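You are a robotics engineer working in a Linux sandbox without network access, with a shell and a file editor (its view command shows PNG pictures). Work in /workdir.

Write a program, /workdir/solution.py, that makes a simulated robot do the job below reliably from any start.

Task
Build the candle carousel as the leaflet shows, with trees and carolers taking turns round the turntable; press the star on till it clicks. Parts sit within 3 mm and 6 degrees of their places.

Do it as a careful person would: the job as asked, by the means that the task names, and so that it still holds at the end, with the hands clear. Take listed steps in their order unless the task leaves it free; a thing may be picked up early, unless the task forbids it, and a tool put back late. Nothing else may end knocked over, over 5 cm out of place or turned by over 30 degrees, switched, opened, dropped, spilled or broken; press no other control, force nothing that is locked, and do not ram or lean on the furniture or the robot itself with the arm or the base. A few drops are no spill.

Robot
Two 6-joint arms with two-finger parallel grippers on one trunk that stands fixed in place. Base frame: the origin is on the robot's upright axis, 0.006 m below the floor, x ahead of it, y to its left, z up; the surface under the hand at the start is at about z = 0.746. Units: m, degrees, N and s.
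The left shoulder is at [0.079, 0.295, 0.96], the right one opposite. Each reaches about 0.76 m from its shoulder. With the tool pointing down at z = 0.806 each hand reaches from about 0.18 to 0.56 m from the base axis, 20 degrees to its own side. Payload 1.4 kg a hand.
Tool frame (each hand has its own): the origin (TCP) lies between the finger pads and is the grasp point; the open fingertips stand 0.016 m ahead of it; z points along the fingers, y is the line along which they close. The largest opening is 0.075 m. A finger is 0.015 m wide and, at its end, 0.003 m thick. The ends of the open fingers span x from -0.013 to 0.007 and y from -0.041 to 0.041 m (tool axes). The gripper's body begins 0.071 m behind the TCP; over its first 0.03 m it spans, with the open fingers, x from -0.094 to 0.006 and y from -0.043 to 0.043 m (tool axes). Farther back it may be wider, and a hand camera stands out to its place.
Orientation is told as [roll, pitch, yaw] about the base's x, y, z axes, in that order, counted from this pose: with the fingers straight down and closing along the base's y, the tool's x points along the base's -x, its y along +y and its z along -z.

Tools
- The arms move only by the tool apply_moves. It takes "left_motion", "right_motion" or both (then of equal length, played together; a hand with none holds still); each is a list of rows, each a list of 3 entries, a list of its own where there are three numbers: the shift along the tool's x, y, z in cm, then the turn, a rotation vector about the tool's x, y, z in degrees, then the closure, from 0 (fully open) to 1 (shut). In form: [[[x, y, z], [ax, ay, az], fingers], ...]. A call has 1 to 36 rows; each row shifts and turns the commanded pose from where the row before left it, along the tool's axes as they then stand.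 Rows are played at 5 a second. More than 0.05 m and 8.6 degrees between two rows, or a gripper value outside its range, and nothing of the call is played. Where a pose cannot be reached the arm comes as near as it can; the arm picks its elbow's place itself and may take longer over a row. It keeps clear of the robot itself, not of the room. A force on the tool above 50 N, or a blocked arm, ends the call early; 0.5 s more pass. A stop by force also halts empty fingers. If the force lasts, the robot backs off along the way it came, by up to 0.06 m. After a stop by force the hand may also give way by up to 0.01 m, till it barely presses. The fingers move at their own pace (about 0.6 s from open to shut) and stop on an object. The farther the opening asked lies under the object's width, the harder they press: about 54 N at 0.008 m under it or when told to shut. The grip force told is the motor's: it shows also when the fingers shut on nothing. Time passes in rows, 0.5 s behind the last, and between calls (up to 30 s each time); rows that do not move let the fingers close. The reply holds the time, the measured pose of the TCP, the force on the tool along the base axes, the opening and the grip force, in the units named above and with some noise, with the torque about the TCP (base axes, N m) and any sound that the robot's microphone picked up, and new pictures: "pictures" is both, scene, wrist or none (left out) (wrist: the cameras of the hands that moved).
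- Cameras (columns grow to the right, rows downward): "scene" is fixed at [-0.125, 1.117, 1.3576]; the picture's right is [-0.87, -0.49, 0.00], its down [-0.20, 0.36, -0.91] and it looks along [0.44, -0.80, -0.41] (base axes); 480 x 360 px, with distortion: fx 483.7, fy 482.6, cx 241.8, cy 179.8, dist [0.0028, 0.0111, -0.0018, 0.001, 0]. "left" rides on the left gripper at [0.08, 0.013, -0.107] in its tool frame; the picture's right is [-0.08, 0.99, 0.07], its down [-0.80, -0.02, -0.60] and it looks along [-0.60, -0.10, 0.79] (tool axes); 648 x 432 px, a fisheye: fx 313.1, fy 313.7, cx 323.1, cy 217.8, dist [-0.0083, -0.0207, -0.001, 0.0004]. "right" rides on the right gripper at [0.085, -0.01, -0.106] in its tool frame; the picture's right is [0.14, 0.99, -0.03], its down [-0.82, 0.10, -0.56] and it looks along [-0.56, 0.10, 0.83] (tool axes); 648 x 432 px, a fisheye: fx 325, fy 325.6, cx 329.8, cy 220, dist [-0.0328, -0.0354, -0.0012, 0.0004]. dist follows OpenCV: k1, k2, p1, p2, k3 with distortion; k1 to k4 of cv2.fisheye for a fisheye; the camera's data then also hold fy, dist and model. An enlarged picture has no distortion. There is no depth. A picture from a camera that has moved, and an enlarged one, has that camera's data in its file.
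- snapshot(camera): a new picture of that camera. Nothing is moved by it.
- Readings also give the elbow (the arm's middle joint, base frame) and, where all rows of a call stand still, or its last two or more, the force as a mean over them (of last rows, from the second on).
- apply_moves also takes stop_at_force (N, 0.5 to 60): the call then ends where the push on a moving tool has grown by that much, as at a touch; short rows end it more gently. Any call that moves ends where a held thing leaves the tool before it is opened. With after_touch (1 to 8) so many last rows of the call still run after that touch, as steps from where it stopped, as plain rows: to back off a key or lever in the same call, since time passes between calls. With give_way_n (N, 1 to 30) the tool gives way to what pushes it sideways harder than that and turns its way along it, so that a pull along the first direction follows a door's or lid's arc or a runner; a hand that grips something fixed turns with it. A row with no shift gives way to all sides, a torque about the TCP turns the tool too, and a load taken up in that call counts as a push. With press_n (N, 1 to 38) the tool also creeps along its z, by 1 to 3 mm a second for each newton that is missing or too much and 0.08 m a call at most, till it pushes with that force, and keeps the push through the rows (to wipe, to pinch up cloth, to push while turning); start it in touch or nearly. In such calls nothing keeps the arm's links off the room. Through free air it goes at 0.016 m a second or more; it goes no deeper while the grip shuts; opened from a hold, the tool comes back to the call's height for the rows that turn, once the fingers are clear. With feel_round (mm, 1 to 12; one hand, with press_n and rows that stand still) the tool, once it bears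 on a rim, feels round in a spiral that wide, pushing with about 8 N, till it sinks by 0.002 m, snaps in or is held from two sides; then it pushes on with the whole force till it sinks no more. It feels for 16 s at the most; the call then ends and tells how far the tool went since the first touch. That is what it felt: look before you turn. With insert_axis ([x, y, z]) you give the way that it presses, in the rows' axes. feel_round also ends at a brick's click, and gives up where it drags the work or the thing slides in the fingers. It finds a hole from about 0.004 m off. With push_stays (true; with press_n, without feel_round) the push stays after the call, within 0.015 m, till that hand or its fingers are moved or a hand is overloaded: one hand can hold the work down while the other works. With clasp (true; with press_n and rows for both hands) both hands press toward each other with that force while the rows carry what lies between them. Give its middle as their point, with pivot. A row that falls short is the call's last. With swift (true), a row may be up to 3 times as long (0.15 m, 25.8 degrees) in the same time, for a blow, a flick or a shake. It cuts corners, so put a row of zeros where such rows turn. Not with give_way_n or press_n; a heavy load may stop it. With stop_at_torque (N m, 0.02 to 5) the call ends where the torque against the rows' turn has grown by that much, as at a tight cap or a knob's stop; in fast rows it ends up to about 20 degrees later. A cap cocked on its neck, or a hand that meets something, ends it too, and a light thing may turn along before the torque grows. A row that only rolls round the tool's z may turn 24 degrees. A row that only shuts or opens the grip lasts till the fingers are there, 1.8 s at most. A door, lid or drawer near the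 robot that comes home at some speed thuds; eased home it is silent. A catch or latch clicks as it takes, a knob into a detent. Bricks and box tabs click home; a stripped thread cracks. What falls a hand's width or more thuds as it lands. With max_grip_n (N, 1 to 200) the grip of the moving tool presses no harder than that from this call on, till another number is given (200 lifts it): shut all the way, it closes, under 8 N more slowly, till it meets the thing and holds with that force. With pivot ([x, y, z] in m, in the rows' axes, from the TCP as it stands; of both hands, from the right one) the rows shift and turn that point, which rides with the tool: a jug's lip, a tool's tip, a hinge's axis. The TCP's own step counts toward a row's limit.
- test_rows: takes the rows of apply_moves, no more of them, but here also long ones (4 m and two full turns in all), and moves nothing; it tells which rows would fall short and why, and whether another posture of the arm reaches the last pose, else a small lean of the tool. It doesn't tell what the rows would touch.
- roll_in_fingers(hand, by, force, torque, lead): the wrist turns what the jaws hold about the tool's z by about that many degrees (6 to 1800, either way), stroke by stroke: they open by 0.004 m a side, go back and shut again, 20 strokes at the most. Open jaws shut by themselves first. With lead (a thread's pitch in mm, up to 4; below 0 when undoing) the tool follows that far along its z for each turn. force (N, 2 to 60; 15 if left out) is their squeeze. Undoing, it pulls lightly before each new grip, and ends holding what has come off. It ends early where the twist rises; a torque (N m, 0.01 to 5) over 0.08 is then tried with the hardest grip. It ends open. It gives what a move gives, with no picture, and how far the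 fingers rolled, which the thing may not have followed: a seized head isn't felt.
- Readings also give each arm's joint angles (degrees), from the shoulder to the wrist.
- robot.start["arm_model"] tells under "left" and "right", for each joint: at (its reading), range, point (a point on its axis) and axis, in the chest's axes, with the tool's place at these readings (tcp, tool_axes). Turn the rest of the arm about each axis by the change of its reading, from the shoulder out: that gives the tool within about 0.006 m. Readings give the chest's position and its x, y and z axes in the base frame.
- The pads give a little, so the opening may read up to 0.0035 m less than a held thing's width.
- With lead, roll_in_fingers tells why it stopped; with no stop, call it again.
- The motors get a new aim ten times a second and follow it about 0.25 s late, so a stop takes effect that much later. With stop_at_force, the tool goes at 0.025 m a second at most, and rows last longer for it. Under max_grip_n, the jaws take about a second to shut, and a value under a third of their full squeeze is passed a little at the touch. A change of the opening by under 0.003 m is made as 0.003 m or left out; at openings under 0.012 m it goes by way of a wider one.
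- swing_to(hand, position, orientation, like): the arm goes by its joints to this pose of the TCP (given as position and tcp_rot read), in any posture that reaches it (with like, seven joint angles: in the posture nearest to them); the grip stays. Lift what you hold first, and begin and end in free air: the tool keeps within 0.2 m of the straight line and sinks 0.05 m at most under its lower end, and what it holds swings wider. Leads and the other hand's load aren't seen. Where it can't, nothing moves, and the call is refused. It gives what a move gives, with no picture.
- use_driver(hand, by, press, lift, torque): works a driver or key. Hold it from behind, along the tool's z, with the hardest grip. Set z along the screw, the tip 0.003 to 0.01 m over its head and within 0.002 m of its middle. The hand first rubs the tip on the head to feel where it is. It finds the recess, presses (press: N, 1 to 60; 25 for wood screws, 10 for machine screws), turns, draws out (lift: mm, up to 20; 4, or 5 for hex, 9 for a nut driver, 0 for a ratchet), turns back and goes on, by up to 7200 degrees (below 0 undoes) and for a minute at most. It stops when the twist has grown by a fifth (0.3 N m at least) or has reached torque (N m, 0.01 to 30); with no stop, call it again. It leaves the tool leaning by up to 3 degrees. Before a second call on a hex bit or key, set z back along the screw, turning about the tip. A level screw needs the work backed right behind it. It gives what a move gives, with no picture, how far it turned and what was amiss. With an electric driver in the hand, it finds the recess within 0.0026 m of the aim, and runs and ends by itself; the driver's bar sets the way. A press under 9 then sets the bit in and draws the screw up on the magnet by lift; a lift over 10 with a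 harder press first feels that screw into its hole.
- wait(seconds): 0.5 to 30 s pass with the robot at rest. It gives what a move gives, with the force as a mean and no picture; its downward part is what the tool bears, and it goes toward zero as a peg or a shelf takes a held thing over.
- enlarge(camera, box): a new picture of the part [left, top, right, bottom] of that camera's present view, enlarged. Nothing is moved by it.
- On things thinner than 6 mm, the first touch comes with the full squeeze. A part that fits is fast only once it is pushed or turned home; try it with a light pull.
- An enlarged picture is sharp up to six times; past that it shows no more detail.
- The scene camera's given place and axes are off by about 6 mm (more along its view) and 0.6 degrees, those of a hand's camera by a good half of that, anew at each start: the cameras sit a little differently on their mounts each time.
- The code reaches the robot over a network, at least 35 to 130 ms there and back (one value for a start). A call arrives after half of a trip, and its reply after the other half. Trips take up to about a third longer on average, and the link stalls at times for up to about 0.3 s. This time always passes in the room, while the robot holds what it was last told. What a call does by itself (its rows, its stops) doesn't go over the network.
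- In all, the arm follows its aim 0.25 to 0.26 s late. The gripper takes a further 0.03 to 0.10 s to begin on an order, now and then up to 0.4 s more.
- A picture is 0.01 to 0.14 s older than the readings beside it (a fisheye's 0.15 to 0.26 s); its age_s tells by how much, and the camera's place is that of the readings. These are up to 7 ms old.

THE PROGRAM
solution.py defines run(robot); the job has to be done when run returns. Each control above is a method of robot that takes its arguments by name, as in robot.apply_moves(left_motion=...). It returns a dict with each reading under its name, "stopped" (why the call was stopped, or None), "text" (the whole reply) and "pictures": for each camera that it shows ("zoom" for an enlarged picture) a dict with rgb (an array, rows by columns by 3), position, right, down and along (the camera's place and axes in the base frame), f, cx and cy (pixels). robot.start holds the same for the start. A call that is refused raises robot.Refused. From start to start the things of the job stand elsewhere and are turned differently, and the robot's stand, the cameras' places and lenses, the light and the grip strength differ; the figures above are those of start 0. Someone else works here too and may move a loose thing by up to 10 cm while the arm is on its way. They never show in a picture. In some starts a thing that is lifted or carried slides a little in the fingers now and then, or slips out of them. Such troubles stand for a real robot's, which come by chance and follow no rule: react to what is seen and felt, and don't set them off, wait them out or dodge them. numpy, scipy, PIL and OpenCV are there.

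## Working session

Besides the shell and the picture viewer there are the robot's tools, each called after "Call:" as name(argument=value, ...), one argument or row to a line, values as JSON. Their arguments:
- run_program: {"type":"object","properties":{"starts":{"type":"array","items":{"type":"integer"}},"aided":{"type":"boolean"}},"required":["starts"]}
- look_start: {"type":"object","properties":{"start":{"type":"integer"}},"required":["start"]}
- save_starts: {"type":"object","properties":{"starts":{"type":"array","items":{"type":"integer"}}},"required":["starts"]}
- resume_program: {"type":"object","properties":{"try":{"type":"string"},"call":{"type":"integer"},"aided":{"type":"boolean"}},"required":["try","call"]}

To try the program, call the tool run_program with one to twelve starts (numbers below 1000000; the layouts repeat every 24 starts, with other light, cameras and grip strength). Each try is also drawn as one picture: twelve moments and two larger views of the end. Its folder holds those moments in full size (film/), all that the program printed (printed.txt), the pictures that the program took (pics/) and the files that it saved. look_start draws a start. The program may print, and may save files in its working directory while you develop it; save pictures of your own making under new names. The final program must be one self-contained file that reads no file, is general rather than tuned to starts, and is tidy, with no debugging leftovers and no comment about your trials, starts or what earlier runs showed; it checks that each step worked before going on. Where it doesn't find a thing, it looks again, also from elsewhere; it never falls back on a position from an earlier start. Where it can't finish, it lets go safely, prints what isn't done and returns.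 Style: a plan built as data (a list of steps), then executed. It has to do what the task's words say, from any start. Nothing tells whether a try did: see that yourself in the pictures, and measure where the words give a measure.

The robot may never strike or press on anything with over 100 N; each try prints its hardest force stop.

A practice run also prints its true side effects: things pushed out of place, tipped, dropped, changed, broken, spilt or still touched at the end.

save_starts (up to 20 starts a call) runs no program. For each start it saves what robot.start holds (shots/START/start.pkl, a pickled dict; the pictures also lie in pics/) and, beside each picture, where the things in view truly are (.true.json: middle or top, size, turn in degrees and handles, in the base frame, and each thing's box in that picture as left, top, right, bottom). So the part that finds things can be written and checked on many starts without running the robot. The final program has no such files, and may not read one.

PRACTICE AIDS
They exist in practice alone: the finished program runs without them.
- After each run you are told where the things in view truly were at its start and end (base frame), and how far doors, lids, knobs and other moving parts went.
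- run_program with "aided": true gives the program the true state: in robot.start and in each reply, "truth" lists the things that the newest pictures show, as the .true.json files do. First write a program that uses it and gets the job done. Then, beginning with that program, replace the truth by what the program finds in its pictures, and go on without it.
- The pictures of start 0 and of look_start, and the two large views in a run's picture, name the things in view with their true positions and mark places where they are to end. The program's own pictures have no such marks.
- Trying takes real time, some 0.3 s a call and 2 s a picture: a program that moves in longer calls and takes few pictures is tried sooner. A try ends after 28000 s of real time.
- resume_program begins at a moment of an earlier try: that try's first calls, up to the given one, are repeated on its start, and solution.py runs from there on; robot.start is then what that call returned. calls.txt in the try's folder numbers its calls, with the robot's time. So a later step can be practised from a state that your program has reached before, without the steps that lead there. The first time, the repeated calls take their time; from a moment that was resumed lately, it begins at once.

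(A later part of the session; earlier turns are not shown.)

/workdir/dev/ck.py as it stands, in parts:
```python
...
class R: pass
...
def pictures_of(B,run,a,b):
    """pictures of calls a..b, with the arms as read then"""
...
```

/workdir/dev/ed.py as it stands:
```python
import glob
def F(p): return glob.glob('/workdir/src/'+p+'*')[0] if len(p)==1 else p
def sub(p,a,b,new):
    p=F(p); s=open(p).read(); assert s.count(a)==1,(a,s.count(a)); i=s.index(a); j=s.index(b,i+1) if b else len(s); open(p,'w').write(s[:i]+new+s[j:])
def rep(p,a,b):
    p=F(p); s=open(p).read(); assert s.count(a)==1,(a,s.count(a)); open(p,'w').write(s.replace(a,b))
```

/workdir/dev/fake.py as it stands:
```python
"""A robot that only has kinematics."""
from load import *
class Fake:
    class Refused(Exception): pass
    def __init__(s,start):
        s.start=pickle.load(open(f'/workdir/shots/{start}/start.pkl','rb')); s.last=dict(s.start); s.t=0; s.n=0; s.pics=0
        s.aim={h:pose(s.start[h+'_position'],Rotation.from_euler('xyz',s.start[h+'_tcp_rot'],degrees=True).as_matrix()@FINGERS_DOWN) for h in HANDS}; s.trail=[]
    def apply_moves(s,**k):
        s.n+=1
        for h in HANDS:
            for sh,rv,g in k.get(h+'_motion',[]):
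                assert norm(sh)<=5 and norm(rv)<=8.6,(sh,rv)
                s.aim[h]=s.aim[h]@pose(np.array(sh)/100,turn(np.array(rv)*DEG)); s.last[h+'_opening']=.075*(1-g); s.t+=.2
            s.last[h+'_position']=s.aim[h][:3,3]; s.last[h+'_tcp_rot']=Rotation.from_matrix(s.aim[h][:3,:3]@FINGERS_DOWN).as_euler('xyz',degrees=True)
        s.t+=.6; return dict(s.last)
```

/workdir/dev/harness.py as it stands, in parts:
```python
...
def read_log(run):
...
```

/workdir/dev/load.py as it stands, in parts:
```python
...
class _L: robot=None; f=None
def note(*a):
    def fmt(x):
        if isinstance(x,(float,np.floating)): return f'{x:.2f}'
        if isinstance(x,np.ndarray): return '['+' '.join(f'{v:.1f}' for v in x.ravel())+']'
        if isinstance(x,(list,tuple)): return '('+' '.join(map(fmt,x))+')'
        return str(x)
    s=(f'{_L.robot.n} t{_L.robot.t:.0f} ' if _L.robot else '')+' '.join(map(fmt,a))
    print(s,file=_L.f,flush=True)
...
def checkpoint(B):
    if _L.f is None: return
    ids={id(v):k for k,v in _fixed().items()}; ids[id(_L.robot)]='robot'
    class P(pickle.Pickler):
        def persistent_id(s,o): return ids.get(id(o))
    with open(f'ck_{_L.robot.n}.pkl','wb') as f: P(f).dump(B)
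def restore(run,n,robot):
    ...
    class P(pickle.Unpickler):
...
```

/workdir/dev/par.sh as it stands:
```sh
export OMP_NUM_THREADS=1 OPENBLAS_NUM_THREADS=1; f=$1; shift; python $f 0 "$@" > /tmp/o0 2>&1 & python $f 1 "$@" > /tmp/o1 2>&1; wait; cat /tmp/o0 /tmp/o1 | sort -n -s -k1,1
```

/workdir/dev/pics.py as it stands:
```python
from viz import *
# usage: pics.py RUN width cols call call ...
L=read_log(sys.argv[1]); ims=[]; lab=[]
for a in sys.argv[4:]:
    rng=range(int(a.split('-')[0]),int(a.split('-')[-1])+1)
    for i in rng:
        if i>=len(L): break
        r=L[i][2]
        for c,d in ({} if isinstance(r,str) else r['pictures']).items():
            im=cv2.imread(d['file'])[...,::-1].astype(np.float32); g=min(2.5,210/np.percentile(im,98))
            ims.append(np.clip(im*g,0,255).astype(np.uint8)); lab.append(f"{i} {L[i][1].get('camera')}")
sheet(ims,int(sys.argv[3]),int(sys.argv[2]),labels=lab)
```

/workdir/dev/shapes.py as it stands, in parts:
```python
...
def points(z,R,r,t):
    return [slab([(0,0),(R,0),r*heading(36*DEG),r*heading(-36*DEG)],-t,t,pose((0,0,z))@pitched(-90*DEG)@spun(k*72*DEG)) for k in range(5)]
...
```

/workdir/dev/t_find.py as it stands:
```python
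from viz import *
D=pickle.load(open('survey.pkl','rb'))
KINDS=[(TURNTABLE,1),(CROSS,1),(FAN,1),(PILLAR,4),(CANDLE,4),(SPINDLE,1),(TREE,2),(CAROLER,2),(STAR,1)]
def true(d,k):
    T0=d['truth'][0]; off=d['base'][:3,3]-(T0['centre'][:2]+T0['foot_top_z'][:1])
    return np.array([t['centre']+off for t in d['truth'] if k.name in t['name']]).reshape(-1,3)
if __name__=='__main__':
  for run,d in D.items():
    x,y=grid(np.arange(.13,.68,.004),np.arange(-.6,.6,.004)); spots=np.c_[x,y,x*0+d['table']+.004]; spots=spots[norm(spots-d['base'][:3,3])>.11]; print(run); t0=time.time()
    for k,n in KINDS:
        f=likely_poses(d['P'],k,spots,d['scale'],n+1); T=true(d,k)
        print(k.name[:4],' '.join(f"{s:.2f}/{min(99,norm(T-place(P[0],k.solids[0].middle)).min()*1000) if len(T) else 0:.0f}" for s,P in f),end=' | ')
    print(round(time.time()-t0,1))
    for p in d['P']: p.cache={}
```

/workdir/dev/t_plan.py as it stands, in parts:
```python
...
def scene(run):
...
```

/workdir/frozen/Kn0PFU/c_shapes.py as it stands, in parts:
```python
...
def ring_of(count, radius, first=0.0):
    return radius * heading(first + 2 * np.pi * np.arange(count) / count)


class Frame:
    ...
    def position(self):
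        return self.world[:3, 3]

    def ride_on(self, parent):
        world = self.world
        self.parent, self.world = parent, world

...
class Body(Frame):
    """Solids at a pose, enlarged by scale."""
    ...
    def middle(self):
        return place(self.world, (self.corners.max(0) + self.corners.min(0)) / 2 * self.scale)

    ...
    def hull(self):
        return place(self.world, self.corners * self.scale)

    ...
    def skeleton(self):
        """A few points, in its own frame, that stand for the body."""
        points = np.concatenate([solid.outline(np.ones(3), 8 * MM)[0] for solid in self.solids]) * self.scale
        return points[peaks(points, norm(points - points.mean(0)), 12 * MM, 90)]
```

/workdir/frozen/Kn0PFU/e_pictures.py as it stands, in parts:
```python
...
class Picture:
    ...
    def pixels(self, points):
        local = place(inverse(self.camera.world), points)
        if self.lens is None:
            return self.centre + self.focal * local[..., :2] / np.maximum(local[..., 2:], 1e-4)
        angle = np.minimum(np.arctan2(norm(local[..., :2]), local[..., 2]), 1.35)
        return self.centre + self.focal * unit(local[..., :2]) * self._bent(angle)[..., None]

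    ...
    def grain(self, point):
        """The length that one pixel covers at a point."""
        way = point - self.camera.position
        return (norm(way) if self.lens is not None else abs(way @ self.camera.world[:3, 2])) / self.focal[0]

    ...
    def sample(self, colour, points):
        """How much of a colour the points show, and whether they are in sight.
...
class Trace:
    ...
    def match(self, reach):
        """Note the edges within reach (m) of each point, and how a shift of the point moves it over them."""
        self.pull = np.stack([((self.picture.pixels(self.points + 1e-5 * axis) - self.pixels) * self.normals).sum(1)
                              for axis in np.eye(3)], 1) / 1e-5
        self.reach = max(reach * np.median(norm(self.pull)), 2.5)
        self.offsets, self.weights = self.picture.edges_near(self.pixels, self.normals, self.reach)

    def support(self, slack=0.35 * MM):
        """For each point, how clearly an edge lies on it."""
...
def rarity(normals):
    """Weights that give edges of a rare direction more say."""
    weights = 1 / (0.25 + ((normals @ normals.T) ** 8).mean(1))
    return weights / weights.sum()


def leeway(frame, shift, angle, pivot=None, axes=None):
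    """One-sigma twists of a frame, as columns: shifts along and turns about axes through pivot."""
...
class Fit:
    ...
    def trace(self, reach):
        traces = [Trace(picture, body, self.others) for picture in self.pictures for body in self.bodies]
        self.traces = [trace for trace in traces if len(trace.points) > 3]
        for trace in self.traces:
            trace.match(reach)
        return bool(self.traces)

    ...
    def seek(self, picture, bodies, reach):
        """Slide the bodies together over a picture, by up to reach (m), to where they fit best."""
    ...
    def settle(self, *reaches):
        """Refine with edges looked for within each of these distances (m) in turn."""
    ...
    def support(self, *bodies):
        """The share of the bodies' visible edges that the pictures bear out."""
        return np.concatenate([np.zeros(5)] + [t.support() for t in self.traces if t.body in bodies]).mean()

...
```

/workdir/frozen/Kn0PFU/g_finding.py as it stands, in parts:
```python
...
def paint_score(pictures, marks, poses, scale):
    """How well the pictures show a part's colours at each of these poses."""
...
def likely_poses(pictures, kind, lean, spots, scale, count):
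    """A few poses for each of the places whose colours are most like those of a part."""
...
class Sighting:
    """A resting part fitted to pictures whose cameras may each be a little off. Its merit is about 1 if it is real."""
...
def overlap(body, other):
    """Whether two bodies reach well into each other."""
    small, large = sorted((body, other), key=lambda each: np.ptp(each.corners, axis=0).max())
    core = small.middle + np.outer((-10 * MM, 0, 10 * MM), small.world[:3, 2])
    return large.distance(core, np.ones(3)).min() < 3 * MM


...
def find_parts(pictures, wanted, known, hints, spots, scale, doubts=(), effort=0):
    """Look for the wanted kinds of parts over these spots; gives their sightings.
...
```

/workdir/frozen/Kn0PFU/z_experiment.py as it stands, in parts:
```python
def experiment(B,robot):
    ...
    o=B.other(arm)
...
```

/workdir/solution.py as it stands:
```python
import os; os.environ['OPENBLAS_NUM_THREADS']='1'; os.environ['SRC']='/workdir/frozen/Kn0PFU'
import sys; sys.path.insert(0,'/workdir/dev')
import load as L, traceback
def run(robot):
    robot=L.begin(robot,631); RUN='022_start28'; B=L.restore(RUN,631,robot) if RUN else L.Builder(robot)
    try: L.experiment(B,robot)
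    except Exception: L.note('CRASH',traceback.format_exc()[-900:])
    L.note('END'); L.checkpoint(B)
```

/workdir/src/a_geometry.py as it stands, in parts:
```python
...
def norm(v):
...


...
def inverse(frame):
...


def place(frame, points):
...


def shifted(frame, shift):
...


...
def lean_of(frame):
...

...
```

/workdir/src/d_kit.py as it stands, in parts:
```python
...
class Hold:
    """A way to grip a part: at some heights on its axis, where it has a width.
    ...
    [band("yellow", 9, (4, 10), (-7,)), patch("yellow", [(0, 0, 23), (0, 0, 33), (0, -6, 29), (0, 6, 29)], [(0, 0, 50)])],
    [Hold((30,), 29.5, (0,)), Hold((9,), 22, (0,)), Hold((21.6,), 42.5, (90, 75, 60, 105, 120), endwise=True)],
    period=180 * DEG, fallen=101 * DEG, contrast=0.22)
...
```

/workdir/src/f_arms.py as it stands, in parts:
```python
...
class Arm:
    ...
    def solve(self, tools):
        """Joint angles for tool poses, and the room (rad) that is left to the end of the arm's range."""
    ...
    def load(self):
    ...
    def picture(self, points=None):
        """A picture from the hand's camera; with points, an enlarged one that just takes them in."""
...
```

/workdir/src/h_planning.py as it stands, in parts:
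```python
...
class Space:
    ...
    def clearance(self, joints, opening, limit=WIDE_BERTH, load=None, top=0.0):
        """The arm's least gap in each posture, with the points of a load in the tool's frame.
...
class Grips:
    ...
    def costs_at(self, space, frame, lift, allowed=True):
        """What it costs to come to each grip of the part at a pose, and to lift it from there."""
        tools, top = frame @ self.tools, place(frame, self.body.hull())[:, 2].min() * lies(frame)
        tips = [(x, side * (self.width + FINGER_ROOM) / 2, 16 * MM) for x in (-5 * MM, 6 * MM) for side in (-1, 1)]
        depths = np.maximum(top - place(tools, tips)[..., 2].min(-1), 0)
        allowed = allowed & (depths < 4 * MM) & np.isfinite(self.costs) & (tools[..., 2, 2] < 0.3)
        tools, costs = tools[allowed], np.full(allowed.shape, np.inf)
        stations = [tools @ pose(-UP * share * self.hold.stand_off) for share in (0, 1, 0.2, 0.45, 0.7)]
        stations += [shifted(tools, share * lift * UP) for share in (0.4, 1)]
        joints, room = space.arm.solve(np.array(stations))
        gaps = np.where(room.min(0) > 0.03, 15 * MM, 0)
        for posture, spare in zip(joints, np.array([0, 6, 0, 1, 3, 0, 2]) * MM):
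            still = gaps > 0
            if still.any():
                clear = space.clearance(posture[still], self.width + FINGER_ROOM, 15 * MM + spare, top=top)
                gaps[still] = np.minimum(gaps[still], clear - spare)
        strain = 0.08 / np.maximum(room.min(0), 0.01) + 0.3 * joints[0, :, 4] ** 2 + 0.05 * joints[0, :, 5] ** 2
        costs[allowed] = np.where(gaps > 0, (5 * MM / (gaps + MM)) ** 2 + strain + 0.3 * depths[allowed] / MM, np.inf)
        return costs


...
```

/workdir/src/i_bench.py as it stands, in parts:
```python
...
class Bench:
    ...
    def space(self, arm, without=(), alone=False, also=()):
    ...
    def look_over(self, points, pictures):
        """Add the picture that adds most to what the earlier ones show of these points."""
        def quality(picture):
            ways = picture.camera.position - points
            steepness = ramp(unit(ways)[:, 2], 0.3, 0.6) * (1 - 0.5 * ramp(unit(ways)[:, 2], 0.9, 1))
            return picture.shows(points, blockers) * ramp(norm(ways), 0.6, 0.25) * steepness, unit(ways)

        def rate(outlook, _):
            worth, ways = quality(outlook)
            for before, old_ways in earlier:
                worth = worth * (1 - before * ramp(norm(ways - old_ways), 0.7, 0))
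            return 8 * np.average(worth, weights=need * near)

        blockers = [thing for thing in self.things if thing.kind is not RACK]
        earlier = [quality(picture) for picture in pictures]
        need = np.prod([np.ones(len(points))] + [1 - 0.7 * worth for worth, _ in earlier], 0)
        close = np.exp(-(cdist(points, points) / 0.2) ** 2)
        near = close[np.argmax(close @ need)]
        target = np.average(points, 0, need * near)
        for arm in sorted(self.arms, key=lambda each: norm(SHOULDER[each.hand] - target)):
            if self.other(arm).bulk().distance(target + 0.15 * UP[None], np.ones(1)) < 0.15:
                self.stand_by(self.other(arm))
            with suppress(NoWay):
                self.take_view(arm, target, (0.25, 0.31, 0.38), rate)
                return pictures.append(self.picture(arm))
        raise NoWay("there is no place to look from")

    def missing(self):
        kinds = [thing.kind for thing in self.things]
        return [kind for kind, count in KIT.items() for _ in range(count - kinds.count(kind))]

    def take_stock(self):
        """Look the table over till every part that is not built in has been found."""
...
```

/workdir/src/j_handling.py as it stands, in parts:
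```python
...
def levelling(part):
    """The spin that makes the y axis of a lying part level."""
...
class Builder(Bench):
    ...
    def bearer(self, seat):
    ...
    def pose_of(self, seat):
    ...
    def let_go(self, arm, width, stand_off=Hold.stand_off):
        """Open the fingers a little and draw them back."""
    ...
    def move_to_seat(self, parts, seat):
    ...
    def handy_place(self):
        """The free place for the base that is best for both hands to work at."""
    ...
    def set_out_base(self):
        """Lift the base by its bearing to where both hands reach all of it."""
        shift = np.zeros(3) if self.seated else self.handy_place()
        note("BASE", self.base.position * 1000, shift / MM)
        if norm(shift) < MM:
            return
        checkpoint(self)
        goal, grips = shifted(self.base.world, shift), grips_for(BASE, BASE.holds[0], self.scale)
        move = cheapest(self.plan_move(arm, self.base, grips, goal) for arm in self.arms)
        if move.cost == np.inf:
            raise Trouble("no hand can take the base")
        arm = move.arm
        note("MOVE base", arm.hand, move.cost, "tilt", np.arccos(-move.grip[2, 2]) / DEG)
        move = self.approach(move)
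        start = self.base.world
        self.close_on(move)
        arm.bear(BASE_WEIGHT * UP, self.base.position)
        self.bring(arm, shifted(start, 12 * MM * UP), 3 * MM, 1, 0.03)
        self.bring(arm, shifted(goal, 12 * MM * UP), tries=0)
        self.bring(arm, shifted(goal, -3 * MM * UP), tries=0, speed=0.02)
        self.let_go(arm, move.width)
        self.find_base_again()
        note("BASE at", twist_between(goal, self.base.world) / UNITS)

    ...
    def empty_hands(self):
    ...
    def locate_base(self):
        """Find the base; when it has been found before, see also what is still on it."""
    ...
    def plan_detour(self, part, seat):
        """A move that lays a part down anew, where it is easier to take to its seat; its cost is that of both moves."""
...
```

```bash
cd /workdir/dev; cat > e1.py <<'E'
from ed import *
rep('j','self.let_go(arm, move.width)','self.let_go(arm, grips.width)')
rep('d','''    [Hold((30,), 29.5, (0,)), Hold((9,), 22, (0,)), Hold((21.6,), 42.5, (90, 75, 60, 105, 120), endwise=True)],''',
'''    [Hold((30,), 29.5, (0, 15, 30, 150, 165)), Hold((9,), 22, (0, 15, 30, 150, 165)),
     Hold((21.6,), 42.5, (90, 75, 60, 105, 120), endwise=True)],''')
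rep('h','''        allowed = allowed & (depths''','''        height = place(frame, self.hold.heights[0] * MM * UP)[2] - top
        skews = np.maximum(self.width * np.abs(tools[..., 2, 1]) + 3 * MM - height, 0)
        allowed = allowed & (depths''')
rep('h','''        costs[allowed] = np.where(gaps > 0, (5 * MM / (gaps + MM)) ** 2 + strain + 0.3 * depths[allowed] / MM, np.inf)
        return costs''','''        costs[allowed] = np.where(gaps > 0, (5 * MM / (gaps + MM)) ** 2 + strain, np.inf)
        return costs + (0.3 * depths + skews) / MM''')
E
python e1.py; cat > t_star.py <<'E'
from t_plan import *
runs=[r for r in D if len(sys.argv)<3 or r[9:] in sys.argv[2:]]
for run in runs[int(sys.argv[1])::2]:
    B=scene(run); B.base.world=shifted(B.base.world,B.handy_place())
    st=[t for t in B.things if t.kind is STAR]
    if not st: print(run[9:],'none'); continue
    st=st[0]
    B.things=[t for t in B.things if t.kind in (BASE,RACK,STAR)]
    for step in PLAN[4:11]:
        for s in step.seats:
            b=Body(s.kind,s.kind.solids,B.scale,B.pose_of(s)); b.ride_on(B.bearer(s)); B.things.append(b)
    W=st.world; rack=[t for t in B.things if t.kind is RACK][0]
    msg=f"{run[9:]} pos {np.round(st.middle[:2],3)} rack {np.round(rack.own(st.middle)/MM)} lean {lean_of(W)/DEG:.0f} head {np.arctan2(W[1,2],W[0,2])/DEG:.0f} base {np.round(B.base.position[:2],2)}"
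    for a in B.arms:
        sp=B.space(a,[st],alone=True)
        msg+=f" {a.hand[0]}"
        for h in STAR.holds:
            g=grips_for(STAR,h,B.scale); msg+=f" {(g.costs+g.costs_at(sp,W@levelling(st),40*MM)).min():.1f}"
    m=B.move_to_seat([st],TOP); msg+=f' direct {m.cost:.1f} h{m.grips.hold.heights[0]}'
    if m.cost>AWKWARD: d=B.plan_detour(st,TOP); msg+=f' detour {d.cost:.1f} '+('h%d'%d.grips.hold.heights[0] if d.grips else '')
    print(msg,flush=True)
E
sh par.sh t_star.py
```

```text
0 pos [0.3  0.24] rack [-81.   4.  11.] lean 100 head 12 base [ 0.39 -0.02] l 2.4 2.4 2.9 r inf 8.5 3.8 direct 3.2 h30
1 pos [0.35 0.41] rack [-15. 101.  14.] lean 95 head 79 base [0.44 0.09] l 3.7 2.1 2.1 r inf inf inf direct 5.2 h9
2 pos [0.3  0.22] rack [-101.  -13.   12.] lean 102 head -71 base [0.38 0.02] l 2.4 2.2 2.7 r inf inf 4.4 direct inf h30 detour 5.8 h9
3 pos [0.23 0.31] rack [-108.   95.   18.] lean 99 head 5 base [ 0.39 -0.03] l inf 3.4 1.7 r inf inf 5.3 direct 11.3 h9 detour 5.6 h21
4 pos [0.48 0.24] rack [-38.  92.  12.] lean 102 head -103 base [ 0.41 -0.07] l 2.4 2.2 2.6 r inf inf inf direct 7.0 h9 detour 5.6 h9
5 pos [0.31 0.18] rack [-82. -74.  25.] lean 0 head 178 base [0.39 0.02] l 0.7 6.6 inf r 7.2 inf inf direct 1.6 h30
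6 pos [0.44 0.29] rack [ -7. -25.  10.] lean 102 head -71 base [0.43 0.08] l inf 2.8 3.4 r inf inf inf direct inf h30 detour 5.9 h9
8 pos [0.22 0.32] rack [-131.   90.   22.] lean 94 head 129 base [ 0.41 -0.01] l 2.3 3.8 2.6 r inf inf inf direct inf h30 detour 5.3 h30
9 pos [0.41 0.23] rack [-67.  -9.  11.] lean 99 head -49 base [ 0.41 -0.05] l 2.5 2.4 2.9 r inf 9.0 3.6 direct 3.6 h30
10 pos [0.33 0.41] rack [-111.  130.    8.] lean 97 head 8 base [0.42 0.07] l 3.6 2.4 1.6 r inf inf inf direct 6.1 h9 detour 5.9 h21
11 pos [0.43 0.29] rack [-29. 123.   7.] lean 99 head -150 base [ 0.36 -0.06] l 5.3 4.0 5.7 r inf inf inf direct 8.8 h9 detour 7.0 h9
12 pos [0.36 0.49] rack [  1. 132.   9.] lean 100 head 15 base [0.43 0.13] l 12.5 2.7 2.2 r inf inf inf direct 6.6 h9 detour 5.8 h9
13 none
14 pos [0.42 0.24] rack [-15.  51.  11.] lean 100 head -3 base [ 0.38 -0.04] l 2.4 2.3 5.9 r inf 9.4 9.3 direct 6.0 h9 detour 5.3 h9
15 pos [0.42 0.14] rack [-89. -68.  13.] lean 99 head 119 base [ 0.39 -0.03] l 2.1 1.7 2.6 r inf inf 3.4 direct inf h30 detour 4.7 h9
16 pos [0.38 0.27] rack [-81.  24.  24.] lean 1 head 175 base [ 0.4  -0.04] l 2.8 12.0 inf r inf inf inf direct 5.4 h30
17 pos [0.22 0.23] rack [-87.  -2.  12.] lean 96 head 176 base [0.37 0.  ] l 2.4 2.3 3.0 r inf inf 7.9 direct inf h30 detour 5.6 h9
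18 pos [0.45 0.21] rack [-71.   4.  12.] lean 100 head 38 base [ 0.39 -0.04] l 2.8 2.2 1.6 r 3.0 2.3 inf direct inf h30 detour 5.4 h9
19 pos [0.34 0.29] rack [-98.  -7.  14.] lean 103 head 57 base [0.41 0.06] l 2.4 2.0 1.5 r inf 2.3 inf direct 5.5 h9
20 pos [0.21 0.41] rack [-113.   79.   11.] lean 99 head -151 base [0.4  0.07] l inf inf 3.5 r inf inf inf direct inf h30 detour 9.7 h21
21 pos [0.37 0.08] rack [-96. -39.  10.] lean 103 head -152 base [ 0.33 -0.11] l 2.6 2.4 3.2 r 2.6 2.0 3.0 direct 6.2 h9 detour 5.6 h9
22 pos [ 0.42 -0.3 ] rack [  82. -522.   27.] lean 0 head -47 base [ 0.39 -0.03] l 8.0 inf inf r 0.7 1.2 6.0 direct 1.9 h30
23 pos [0.21 0.34] rack [-92.  97.   9.] lean 96 head -163 base [0.4  0.03] l inf inf 3.0 r inf inf inf direct inf h30 detour 11.1 h21
```

```bash
cd /workdir/dev; cat > e1.py <<'E'
from ed import *
sub('h','''        stations += [shifted(tools''','''                gaps[still] = np.minimum''','''        stations += [shifted(tools, share * lift * UP) for share in (0, 0.4, 1)]
        joints, room = space.arm.solve(np.array(stations))
        gaps, openings = np.where(room.min(0) > 0.03, 15 * MM, 0), self.width + np.repeat([FINGER_ROOM, 0], [5, 3])
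        for posture, opening, spare in zip(joints, openings, np.array([0, 6, 0, 1, 3, 0, 0, 2]) * MM):
            still = gaps > 0
            if still.any():
                clear = space.clearance(posture[still], opening, 15 * MM + spare, top=top)
''')
rep('i','''        """Add the picture that adds most to what the earlier ones show of these points."""''','''        """Add the picture that adds most to what the earlier ones show of these points; gives the arm that took it."""''')
rep('i','''                return pictures.append(self.picture(arm))
''','''                pictures.append(self.picture(arm))
                return arm
''')
rep('i','''    def missing(self):''','''    def scrutinize(self, part, pictures):
        """Look closely at a part that the pictures show faintly; gives how well an enlarged picture bears it out."""
        arm = self.look_over(place(part.world, part.skeleton()[:8]) + 8 * MM * UP, pictures)
        sighting = Sighting(pictures, part, self.things)
        close = self.picture(arm, (part.hull()[:, None] + ring_of(4, 8 * MM)).reshape(-1, 3))
        loose = {part: leeway(part, 2 * MM, 2 * DEG, part.middle), close.camera: leeway(close.camera, 3 * MM, 0.5 * DEG)}
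        fit = Fit([close], [part], loose, self.things).seek(close, [part], 12 * MM)
        fit.settle(4 * MM, 3 * MM, 2 * MM, 1.5 * MM, MM, 0.7 * MM)
        note("scrutiny", part.kind.name, part.middle / MM, lean_of(part.world) / DEG, "merit", sighting.merit, fit.support(part), sum(trace.support() @ rarity(trace.normals) for trace in fit.traces), norm(close.camera.position - part.middle))
        return sum(trace.support() @ rarity(trace.normals) for trace in fit.traces)

    def missing(self):''')
E
python e1.py; cat mkx.sh; cat > x1.py <<'E'
import load
from load import *
def experiment(B,robot):
    B.empty_hands(); B.locate_base()
    allS=[]; S0=load.Sighting; P=[]
    class S(S0):
        def __init__(s,pictures,*a,**k):
            S0.__init__(s,pictures,*a,**k); allS.append(s); P[:]=pictures
    load.Sighting=S
    with suppress(Trouble): B.take_stock()
    checkpoint(B)
    spots=B.spots(3*MM)+4*MM*UP
    for k in (SPINDLE,PILLAR,STAR,CANDLE): find_parts(list(P),[k],B.things,[],spots,B.scale)
    load.Sighting=S0
    B.keep_out[1:] = [Body(None, ROUND_THE_BASE, local=B.base.world)]
    true=sorted([s for s in allS if s.body in B.things and s.body.kind is not RACK],key=lambda s:s.merit)[:4]
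    false=[]
    for s in sorted(allS,key=lambda s:-s.merit):
        if s.body.kind is not RACK and not any(overlap(s.body,t) for t in [t for t in B.things if t.kind is not RACK]+[f.body for f in false]) and len(false)<6: false.append(s)
    for s in true+false:
        note('TRUE' if s in true else 'FALSE',s.merit)
        with suppress(NoWay): B.scrutinize(s.body,list(P))
E
cd ..; sh dev/mkx.sh dev/x1.py
```

```text
#!/bin/sh
# usage: mkx.sh experiment.py [run call]
mkdir -p /workdir/frozen; D=$(mktemp -d /workdir/frozen/XXXXXX); cp /workdir/src/*.py $D; cp $1 $D/z_experiment.py; chmod 755 $D
cat > /workdir/solution.py <<Y
import os; os.environ['OPENBLAS_NUM_THREADS']='1'; os.environ['SRC']='$D'
import sys; sys.path.insert(0,'/workdir/dev')
import load as L, traceback
def run(robot):
    robot=L.begin(robot,${3:-0}); RUN='$2'; B=L.restore(RUN,${3:-0},robot) if RUN else L.Builder(robot)
    try: L.experiment(B,robot)
    except Exception: L.note('CRASH',traceback.format_exc()[-900:])
    L.note('END'); L.checkpoint(B)
Y
```

Call:
run_program(
  starts=[2,18],
)

```text
start 2: the program ran to its end; ended at 142 s after 75 calls; force stops 0; side effects: none; picture: runs/024_start2/film.png
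truly, at the start (base frame, m): carousel base middle [0.48, 0.016, 0.762], turned -73.0 degrees; carousel turntable middle [0.403, -0.316, 0.774], turned 157.0 degrees; green fir tree middle [0.364, 0.381, 0.773], turned -19.0 degrees; red caroler middle [0.358, 0.212, 0.776], turned 89.0 degrees; green fir tree middle [0.231, 0.156, 0.773], turned -95.0 degrees; red caroler middle [0.325, 0.297, 0.776], turned 120.0 degrees; carousel pillar middle [0.428, 0.345, 0.812], turned -127.0 degrees; carousel candle middle [0.396, 0.327, 0.785], turned 148.0 degrees; carousel pillar middle [0.443, 0.266, 0.812], turned 19.0 degrees; carousel candle middle [0.406, 0.274, 0.785], turned -164.0 degrees; carousel pillar middle [0.47, 0.232, 0.812], turned 46.0 degrees; carousel candle middle [0.416, 0.221, 0.785], turned 100.0 degrees; carousel pillar middle [0.48, 0.179, 0.812], turned -79.0 degrees; carousel candle middle [0.426, 0.169, 0.785], turned -79.0 degrees; carousel cross middle [0.41, -0.192, 0.764], turned 84.0 degrees; carousel spindle middle [0.285, 0.297, 0.825], turned 173.0 degrees
truly, at the end (base frame, m): carousel base middle [0.48, 0.016, 0.762], turned -73.0 degrees; carousel turntable middle [0.403, -0.316, 0.774], turned 157.0 degrees; green fir tree middle [0.364, 0.381, 0.773], turned -19.0 degrees; red caroler middle [0.358, 0.212, 0.776], turned 89.0 degrees; green fir tree middle [0.231, 0.156, 0.773], turned -95.0 degrees; red caroler middle [0.325, 0.297, 0.776], turned 120.0 degrees; carousel pillar middle [0.428, 0.345, 0.812], turned -127.0 degrees; carousel candle middle [0.396, 0.327, 0.785], turned 148.0 degrees; carousel pillar middle [0.443, 0.266, 0.812], turned 19.0 degrees; carousel candle middle [0.406, 0.274, 0.785], turned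 -164.0 degrees; carousel pillar middle [0.47, 0.232, 0.812], turned 46.0 degrees; carousel candle middle [0.416, 0.221, 0.785], turned 100.0 degrees; carousel pillar middle [0.48, 0.179, 0.812], turned -79.0 degrees; carousel candle middle [0.426, 0.169, 0.785], turned -79.0 degrees; carousel cross middle [0.41, -0.192, 0.764], turned 84.0 degrees; carousel spindle middle [0.285, 0.297, 0.825], turned 173.0 degrees

start 18: the program ran to its end; ended at 307 s after 88 calls; force stops 0; side effects: none; picture: runs/024_start18/film.png
truly, at the start (base frame, m): carousel base middle [0.543, -0.058, 0.764], turned -100.0 degrees; carousel turntable middle [0.311, -0.44, 0.775], turned -25.0 degrees; green fir tree middle [0.514, 0.347, 0.776], turned 22.0 degrees; red caroler middle [0.386, 0.354, 0.759], turned -94.0 degrees; green fir tree middle [0.368, 0.178, 0.776], turned -48.0 degrees; red caroler middle [0.57, 0.338, 0.773], turned -168.0 degrees; carousel pillar middle [0.596, 0.287, 0.819], turned 15.0 degrees; carousel candle middle [0.562, 0.288, 0.789], turned -164.0 degrees; carousel pillar middle [0.612, 0.219, 0.819], turned -39.0 degrees; carousel candle middle [0.552, 0.229, 0.789], turned -67.0 degrees; carousel pillar middle [0.602, 0.16, 0.819], turned -102.0 degrees; carousel candle middle [0.541, 0.171, 0.789], turned -78.0 degrees; carousel pillar middle [0.592, 0.102, 0.819], turned -100.0 degrees; carousel candle middle [0.531, 0.112, 0.789], turned -100.0 degrees; carousel cross middle [0.336, -0.266, 0.766], turned -12.0 degrees; carousel spindle middle [0.422, 0.292, 0.834], turned 104.0 degrees
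truly, at the end (base frame, m): carousel base middle [0.543, -0.058, 0.764], turned -100.0 degrees; carousel turntable middle [0.311, -0.44, 0.775], turned -25.0 degrees; green fir tree middle [0.514, 0.347, 0.776], turned 22.0 degrees; red caroler middle [0.386, 0.354, 0.759], turned -94.0 degrees; green fir tree middle [0.368, 0.178, 0.776], turned -48.0 degrees; red caroler middle [0.57, 0.338, 0.773], turned -168.0 degrees; carousel pillar middle [0.596, 0.287, 0.819], turned 15.0 degrees; carousel candle middle [0.562, 0.288, 0.789], turned -164.0 degrees; carousel pillar middle [0.612, 0.219, 0.819], turned -39.0 degrees; carousel candle middle [0.552, 0.229, 0.789], turned -67.0 degrees; carousel pillar middle [0.602, 0.16, 0.819], turned -102.0 degrees; carousel candle middle [0.541, 0.171, 0.789], turned -78.0 degrees; carousel pillar middle [0.592, 0.102, 0.819], turned -100.0 degrees; carousel candle middle [0.531, 0.112, 0.789], turned -100.0 degrees; carousel cross middle [0.336, -0.266, 0.766], turned -12.0 degrees; carousel spindle middle [0.422, 0.292, 0.834], turned 104.0 degrees
```

```bash
cd /workdir; cut -c1-150 runs/024_start2/notes.txt runs/024_start18/notes.txt
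```

```text
43 t76 stock 6 ((caroler 0.78) (spindle 0.65)) 2
47 t98 stock 8 ((spindle 0.79) (candle 0.84)) 0
47 t98 TRUE 0.65
50 t116 scrutiny spindle [290.2 300.4 819.8] 1.34 merit 0.85 0.95 0.94 0.35
50 t116 TRUE 0.78
53 t122 scrutiny caroler [330.3 301.8 767.9] 0.68 merit 1.00 0.86 0.88 0.37
53 t122 TRUE 0.79
56 t124 scrutiny spindle [290.0 301.8 820.0] 1.37 merit 0.85 0.92 0.94 0.30
56 t124 TRUE 0.81
59 t126 scrutiny star [297.4 215.2 752.5] 101.02 merit 1.07 0.71 0.73 0.39
59 t126 FALSE 0.46
62 t129 scrutiny pillar [256.1 -193.7 747.8] 87.12 merit 0.36 0.20 0.18 0.39
62 t129 FALSE 0.40
65 t132 scrutiny pillar [267.2 -288.3 753.4] 88.93 merit 0.22 0.40 0.35 0.38
65 t132 FALSE 0.38
68 t134 scrutiny star [289.6 -351.9 753.1] 101.62 merit 0.15 0.07 0.08 0.39
68 t134 FALSE 0.36
71 t136 scrutiny spindle [264.7 -268.0 820.6] 0.31 merit 0.21 0.05 0.10 0.27
71 t136 FALSE 0.34
72 t140 FALSE 0.31
75 t142 scrutiny candle [261.1 -244.6 781.2] 0.29 merit 0.15 0.03 0.03 0.32
75 t142 END
44 t62 stock 6 ((tree 0.77) (spindle 0.74) (tree 0.73) (caroler 0.67)) 4
48 t98 stock 8 ((tree 0.77) (spindle 0.77) (caroler 0.74)) 1
50 t126 stock 9 () 1
52 t146 stock 10 () 1
54 t169 stock 11 () 1
56 t194 stock 12 () 1
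58 t221 stock 13 () 1
60 t253 TRUE 0.67
63 t278 scrutiny caroler [396.1 342.9 753.5] 90.74 merit 0.72 0.78 0.76 0.38
63 t278 TRUE 0.73
66 t281 scrutiny tree [523.5 331.1 769.1] 0.35 merit 0.75 0.73 0.76 0.36
66 t281 TRUE 0.74
69 t284 scrutiny spindle [430.5 278.9 827.5] 0.56 merit 0.76 0.93 0.91 0.31
69 t284 TRUE 0.74
72 t286 scrutiny caroler [395.4 343.7 752.0] 89.49 merit 0.72 0.72 0.72 0.39
72 t286 FALSE 0.87
75 t292 scrutiny candle [494.5 -409.4 755.4] 90.88 merit 0.00 0.76 0.77 0.38
75 t292 FALSE 0.79
78 t295 scrutiny star [447.0 209.5 757.4] 101.62 merit 0.79 0.68 0.69 0.40
78 t295 FALSE 0.65
81 t298 scrutiny spindle [429.7 279.2 830.0] 1.22 merit 0.55 0.87 0.86 0.32
81 t298 FALSE 0.53
82 t302 FALSE 0.49
85 t304 scrutiny star [298.0 -459.2 765.8] 5.09 merit 0.34 0.18 0.18 0.38
85 t304 FALSE 0.49
88 t307 scrutiny candle [544.1 154.8 785.1] 0.19 merit 0.97 0.83 0.84 0.38
88 t307 END
```

```bash
cd /workdir/dev; cat > t7.py <<'E'
from ck import *
import load
B=restore('024_start18',60,R()); print([k.name for k in B.missing()],B.table,B.scale,B.base.position)
print([(t.kind.name,np.round(t.middle/MM)) for t in B.things])
E
python t7.py | sed 's/array//g'; python pics.py 024_start18 430 3 33-44 74-78
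```

```text
['turntable'] 0.7434768599970132 1.0288272226002313 [ 0.54 -0.08  0.74]
[('base', ([541., -76., 760.])), ('rack', ([519., 191., 761.])), ('fan', ([ 488., -362.,  777.])), ('cross', ([ 323., -279.,  760.])), ('pillar', ([605., 269., 814.])), ('pillar', ([606., 141., 814.])), ('pillar', ([593.,  84., 815.])), ('pillar', ([618., 200., 814.])), ('candle', ([532.,  96., 785.])), ('candle', ([569., 271., 784.])), ('candle', ([557., 212., 785.])), ('candle', ([544., 154., 785.])), ('tree', ([372., 167., 770.])), ('caroler', ([580., 320., 768.])), ('star', ([227., -48., 756.])), ('tree', ([523., 331., 769.])), ('spindle', ([432., 271., 824.])), ('caroler', ([395., 343., 755.]))]
```

View /tmp/m.png

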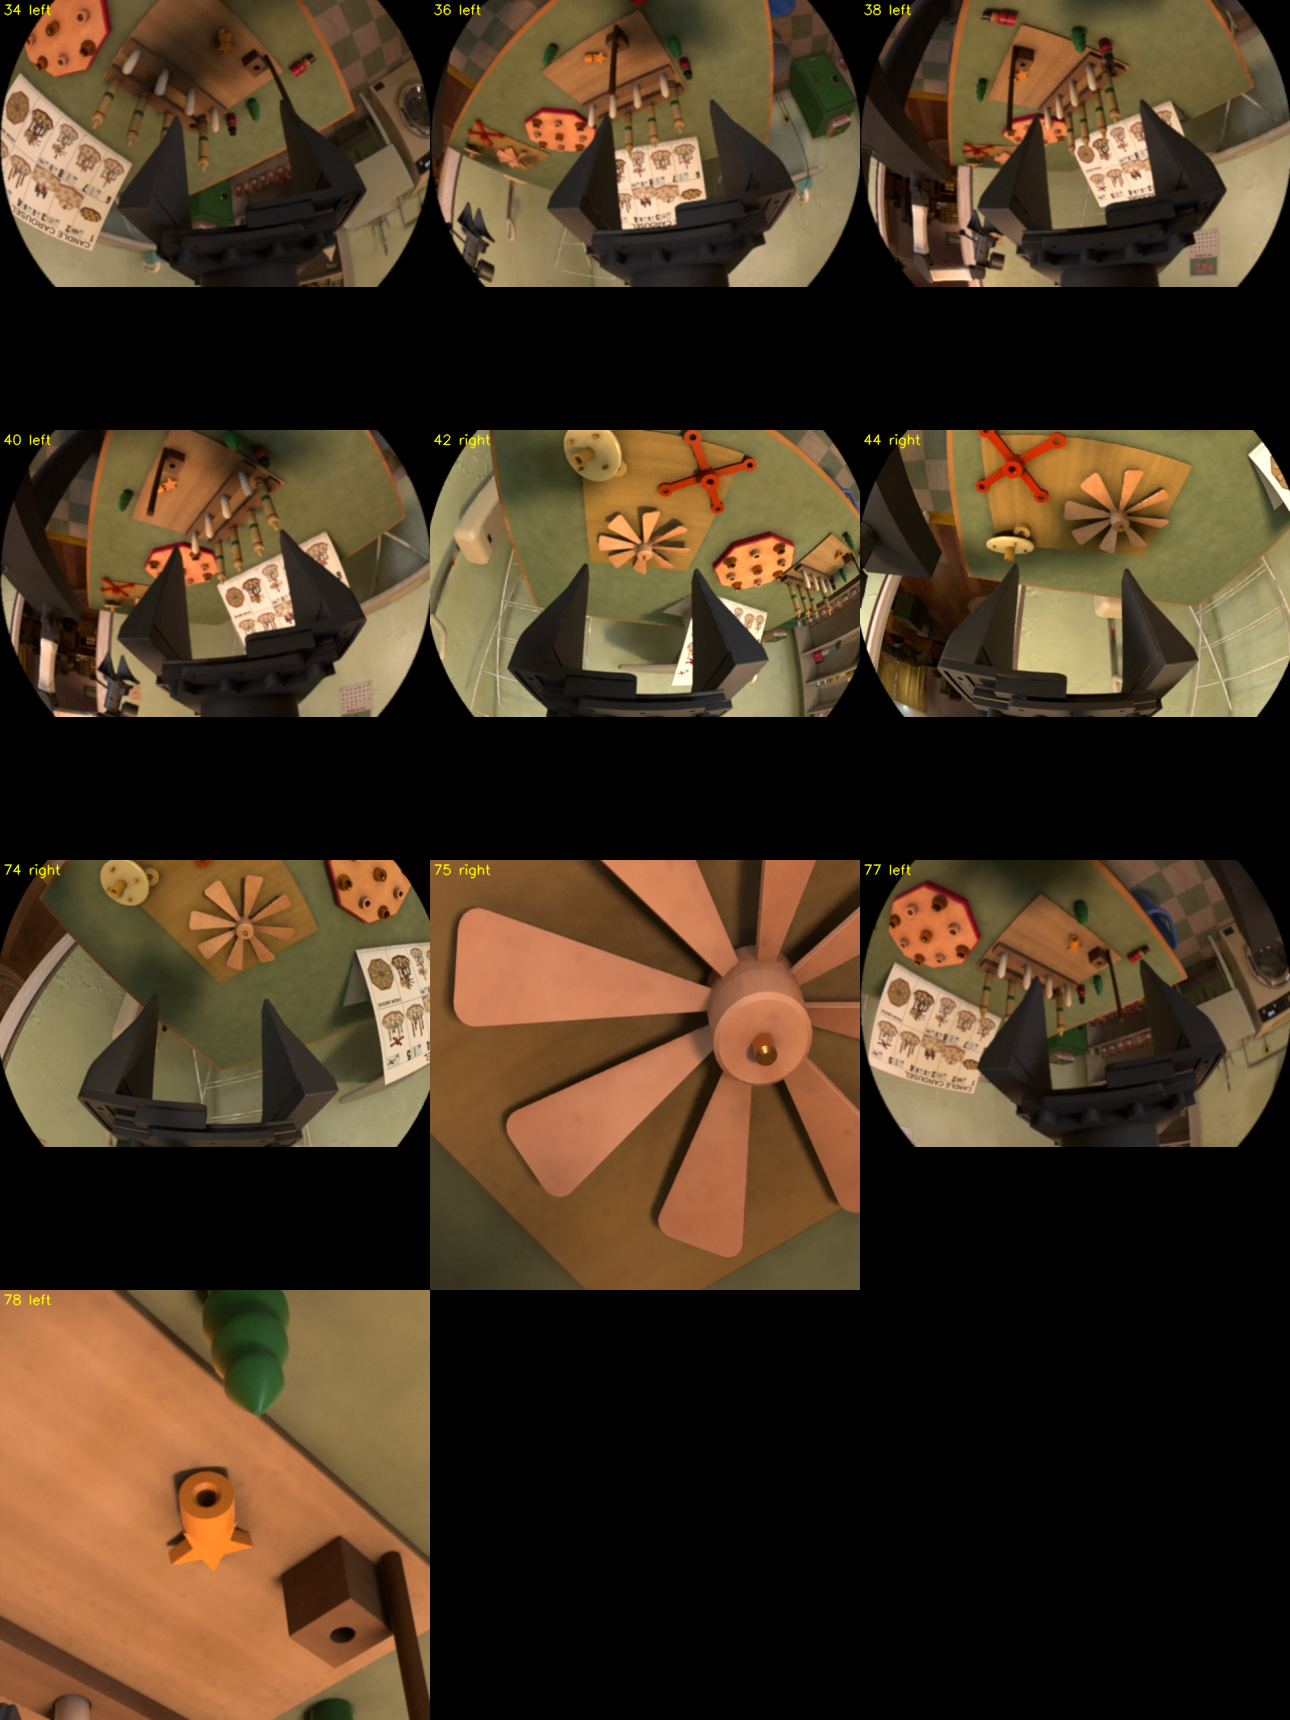

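```bash
cd /workdir/dev; cat > t7.py <<'E'
from ck import *
import load
B=restore('024_start18',60,R()); P=pictures_of(B,'024_start18',33,60)
st=[t for t in B.things if t.kind is STAR][0]
s=Sighting(P[:6],st,B.things); print('star',s.merit,[(p.call,round(p.grain(st.position)/MM,2)) for p in s.mounts])
s=Sighting(P,st,B.things); print('star',s.merit,[(p.call,round(p.grain(st.position)/MM,2)) for p in s.mounts])
spots=B.spots(3*MM)+4*MM*UP
c=np.array([.3,-.452,B.table]); print('nearest spot',norm((spots-c)[:,:2]).min(), place(inverse(B.zone),c))
for lean in (0,20*DEG):
    G=likely_poses(P,TURNTABLE,lean,spots,B.scale,3)
    for g in G:
        b=Body(TURNTABLE,TURNTABLE.solids,B.scale,g); s=Sighting(P,b,B.things); print(lean,g[:3,3],b.position,round(lean_of(b.world)/DEG),round(s.merit,2),paint_score(P,TURNTABLE.marks,g[None],B.scale))
for p in P:
    pts=c+np.r_[ring_of(8,.025)]+.02*UP; v,w=p.sample('white',pts)
    if w.sum()>2: px=p.pixels(pts).astype(int); print(p.call,v.sum()/w.sum(),np.median(p.rgb[px[:,1].clip(0,431),px[:,0].clip(0,647)],0),np.median(p.rgb[tuple(p.pixels(c+[.12,-.06,0]+ring_of(5,.01)).astype(int).clip(0,431)[:,::-1].T)],0))
E
python t7.py | sed 's/array//g;s/np.float64//g'
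```

```text
star 0.7370570749494485 [(36, (1.78))]
star 0.13861475853024666 [(36, (1.75)), (48, (1.33)), (54, (1.18)), (56, (1.64))]
nearest spot 0.0005398590657063313 [-0.16 -0.42  0.  ]
0 [ 0.29 -0.45  0.75] [ 0.29 -0.45  0.75] 18 0.38 [0.31]
0 [0.27 0.04 0.75] [0.27 0.04 0.75] 2 0.07 [0.29]
0 [0.61 0.28 0.75] [0.6  0.27 0.74] 0 0.07 [0.27]
0.3490658503988659 [ 0.21 -0.57  0.75] [ 0.2  -0.58  0.75] 20 0.12 [0.23]
0.3490658503988659 [ 0.21 -0.57  0.75] [ 0.2  -0.57  0.75] 17 0.08 [0.19]
0.3490658503988659 [ 0.2  -0.57  0.75] [ 0.2  -0.58  0.75] 18 0.06 [0.17]
0.3490658503988659 [ 0.22 -0.57  0.75] [ 0.21 -0.57  0.75] 23 0.12 [0.16]
0.3490658503988659 [ 0.27 -0.44  0.75] [ 0.29 -0.45  0.75] 19 0.32 [0.19]
0.3490658503988659 [ 0.28 -0.43  0.75] [ 0.29 -0.44  0.75] 24 0.51 [0.16]
0.3490658503988659 [ 0.28 -0.44  0.75] [ 0.29 -0.44  0.75] 21 0.09 [0.14]
0.3490658503988659 [ 0.27 -0.44  0.75] [ 0.28 -0.44  0.75] 16 0.08 [0.13]
0.3490658503988659 [ 0.22 -0.56  0.75] [ 0.21 -0.57  0.75] 18 0.1 [0.2]
0.3490658503988659 [ 0.21 -0.57  0.75] [ 0.21 -0.57  0.75] 22 0.04 [0.16]
0.3490658503988659 [ 0.21 -0.55  0.75] [ 0.21 -0.57  0.75] 22 0.12 [0.14]
0.3490658503988659 [ 0.21 -0.56  0.75] [ 0.21 -0.56  0.75] 22 0.02 [0.14]
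36 0.04506657418153559 [78.  55.  23.5] [40. 36. 18.]
38 0.0657042630857732 [64.5 48.  26. ] [60. 45. 24.]
40 0.21006000409710154 [60. 45. 23.] [23. 18. 14.]
42 0.253348415576257 [113.   85.5  48. ] [76. 73. 41.]
44 0.500080458651029 [115.5  86.5  50.5] [45. 45. 24.]
52 0.25069745307532276 [133. 102.  57.] [77. 71. 42.]
56 0.35747499154150275 [107.5  84.   47. ] [65. 47. 18.]
60 0.25498242263388515 [124.5  95.   49.5] [69. 64. 38.]
```

```bash
cd /workdir/dev; cat mk_survey.py | head -30; cat > mk_survey2.py <<'E'
from ck import *
import glob,re
D={}
for f in sorted(glob.glob('/workdir/runs/*/notes.txt')):
    run=f.split('/')[-2]
    if int(run[:3])<int(sys.argv[1]): continue
    m=re.match(r'(\d+) t\d+ stock 6',open(f).readline())
    cks=sorted(int(c.split('_')[-1][:-4]) for c in glob.glob(f'/workdir/runs/{run}/ck_*'))
    if not m or not cks: continue
    n=int(m[1])
    try: B=restore(run,cks[0],R())
    except Exception as e: print(run,e); continue
    for a in B.arms: a.drift=np.zeros(6)
    L=read_log(run); snaps=[i for i in range(1,n+1) if L[i][0]=='snapshot'][-6:]
    P=pictures_of(B,run,snaps[0],n)
    for p in P: p.screens=[s for s in p.screens if s is not SHELF]
    D[run]=dict(P=P,base=B.zone,scale=B.scale,table=B.table); print(run,len(P),end='; ')
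pickle.dump(D,open(sys.argv[2],'wb'))
E
python mk_survey2.py 15 survey2.pkl; ls -la survey*.pkl; ls ../shots
```

```text
from viz import *
import sys
out={}
if os.path.exists('survey.pkl'): out=pickle.load(open('survey.pkl','rb'))
for run in sys.argv[1:]:
    try: B,P,r=load_run(run)
    except End: print(run,'failed'); continue
    out[run]=dict(P=list(P.values()),base=B.base.world,scale=B.scale,table=B.table,truth=r.truth,arms=[(a.errors,a.mount) for a in B.arms]); print(run,len(P))
pickle.dump(out,open('survey.pkl','wb'))
015_start2 6; 017_start2 6; 019_start0 6; 019_start1 6; 020_start18 6; 020_start2 6; 020_start20 6; 020_start3 6; 020_start4 6; 020_start5 6; 021_start2 6; 021_start27 6; 021_start28 6; 021_start30 6; 021_start42 6; 021_start44 6; 022_start2 6; 022_start27 6; 022_start28 6; 022_start30 6; 022_start42 6; 022_start44 6; 024_start18 6; 024_start2 6; -rw-r--r-- 1 agent agent 116593142 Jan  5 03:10 survey.pkl
-rw-r--r-- 1 agent agent 123821209 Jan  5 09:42 survey2.pkl
0
1
10
11
12
13
14
15
16
17
18
19
2
20
21
22
23
24
25
26
27
28
29
3
30
31
32
33
34
35
36
37
38
39
4
5
6
7
8
9
```

Call:
save_starts(
  starts=[27,28,30,42,44],
)

```text
shots/27: start.pkl, pics/000_scene.true.json, pics/000_right.true.json, pics/000_left.true.json
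shots/28: start.pkl, pics/000_scene.true.json, pics/000_right.true.json, pics/000_left.true.json
shots/30: start.pkl, pics/000_scene.true.json, pics/000_right.true.json, pics/000_left.true.json
shots/42: start.pkl, pics/000_scene.true.json, pics/000_right.true.json, pics/000_left.true.json
shots/44: start.pkl, pics/000_scene.true.json, pics/000_right.true.json, pics/000_left.true.json
```

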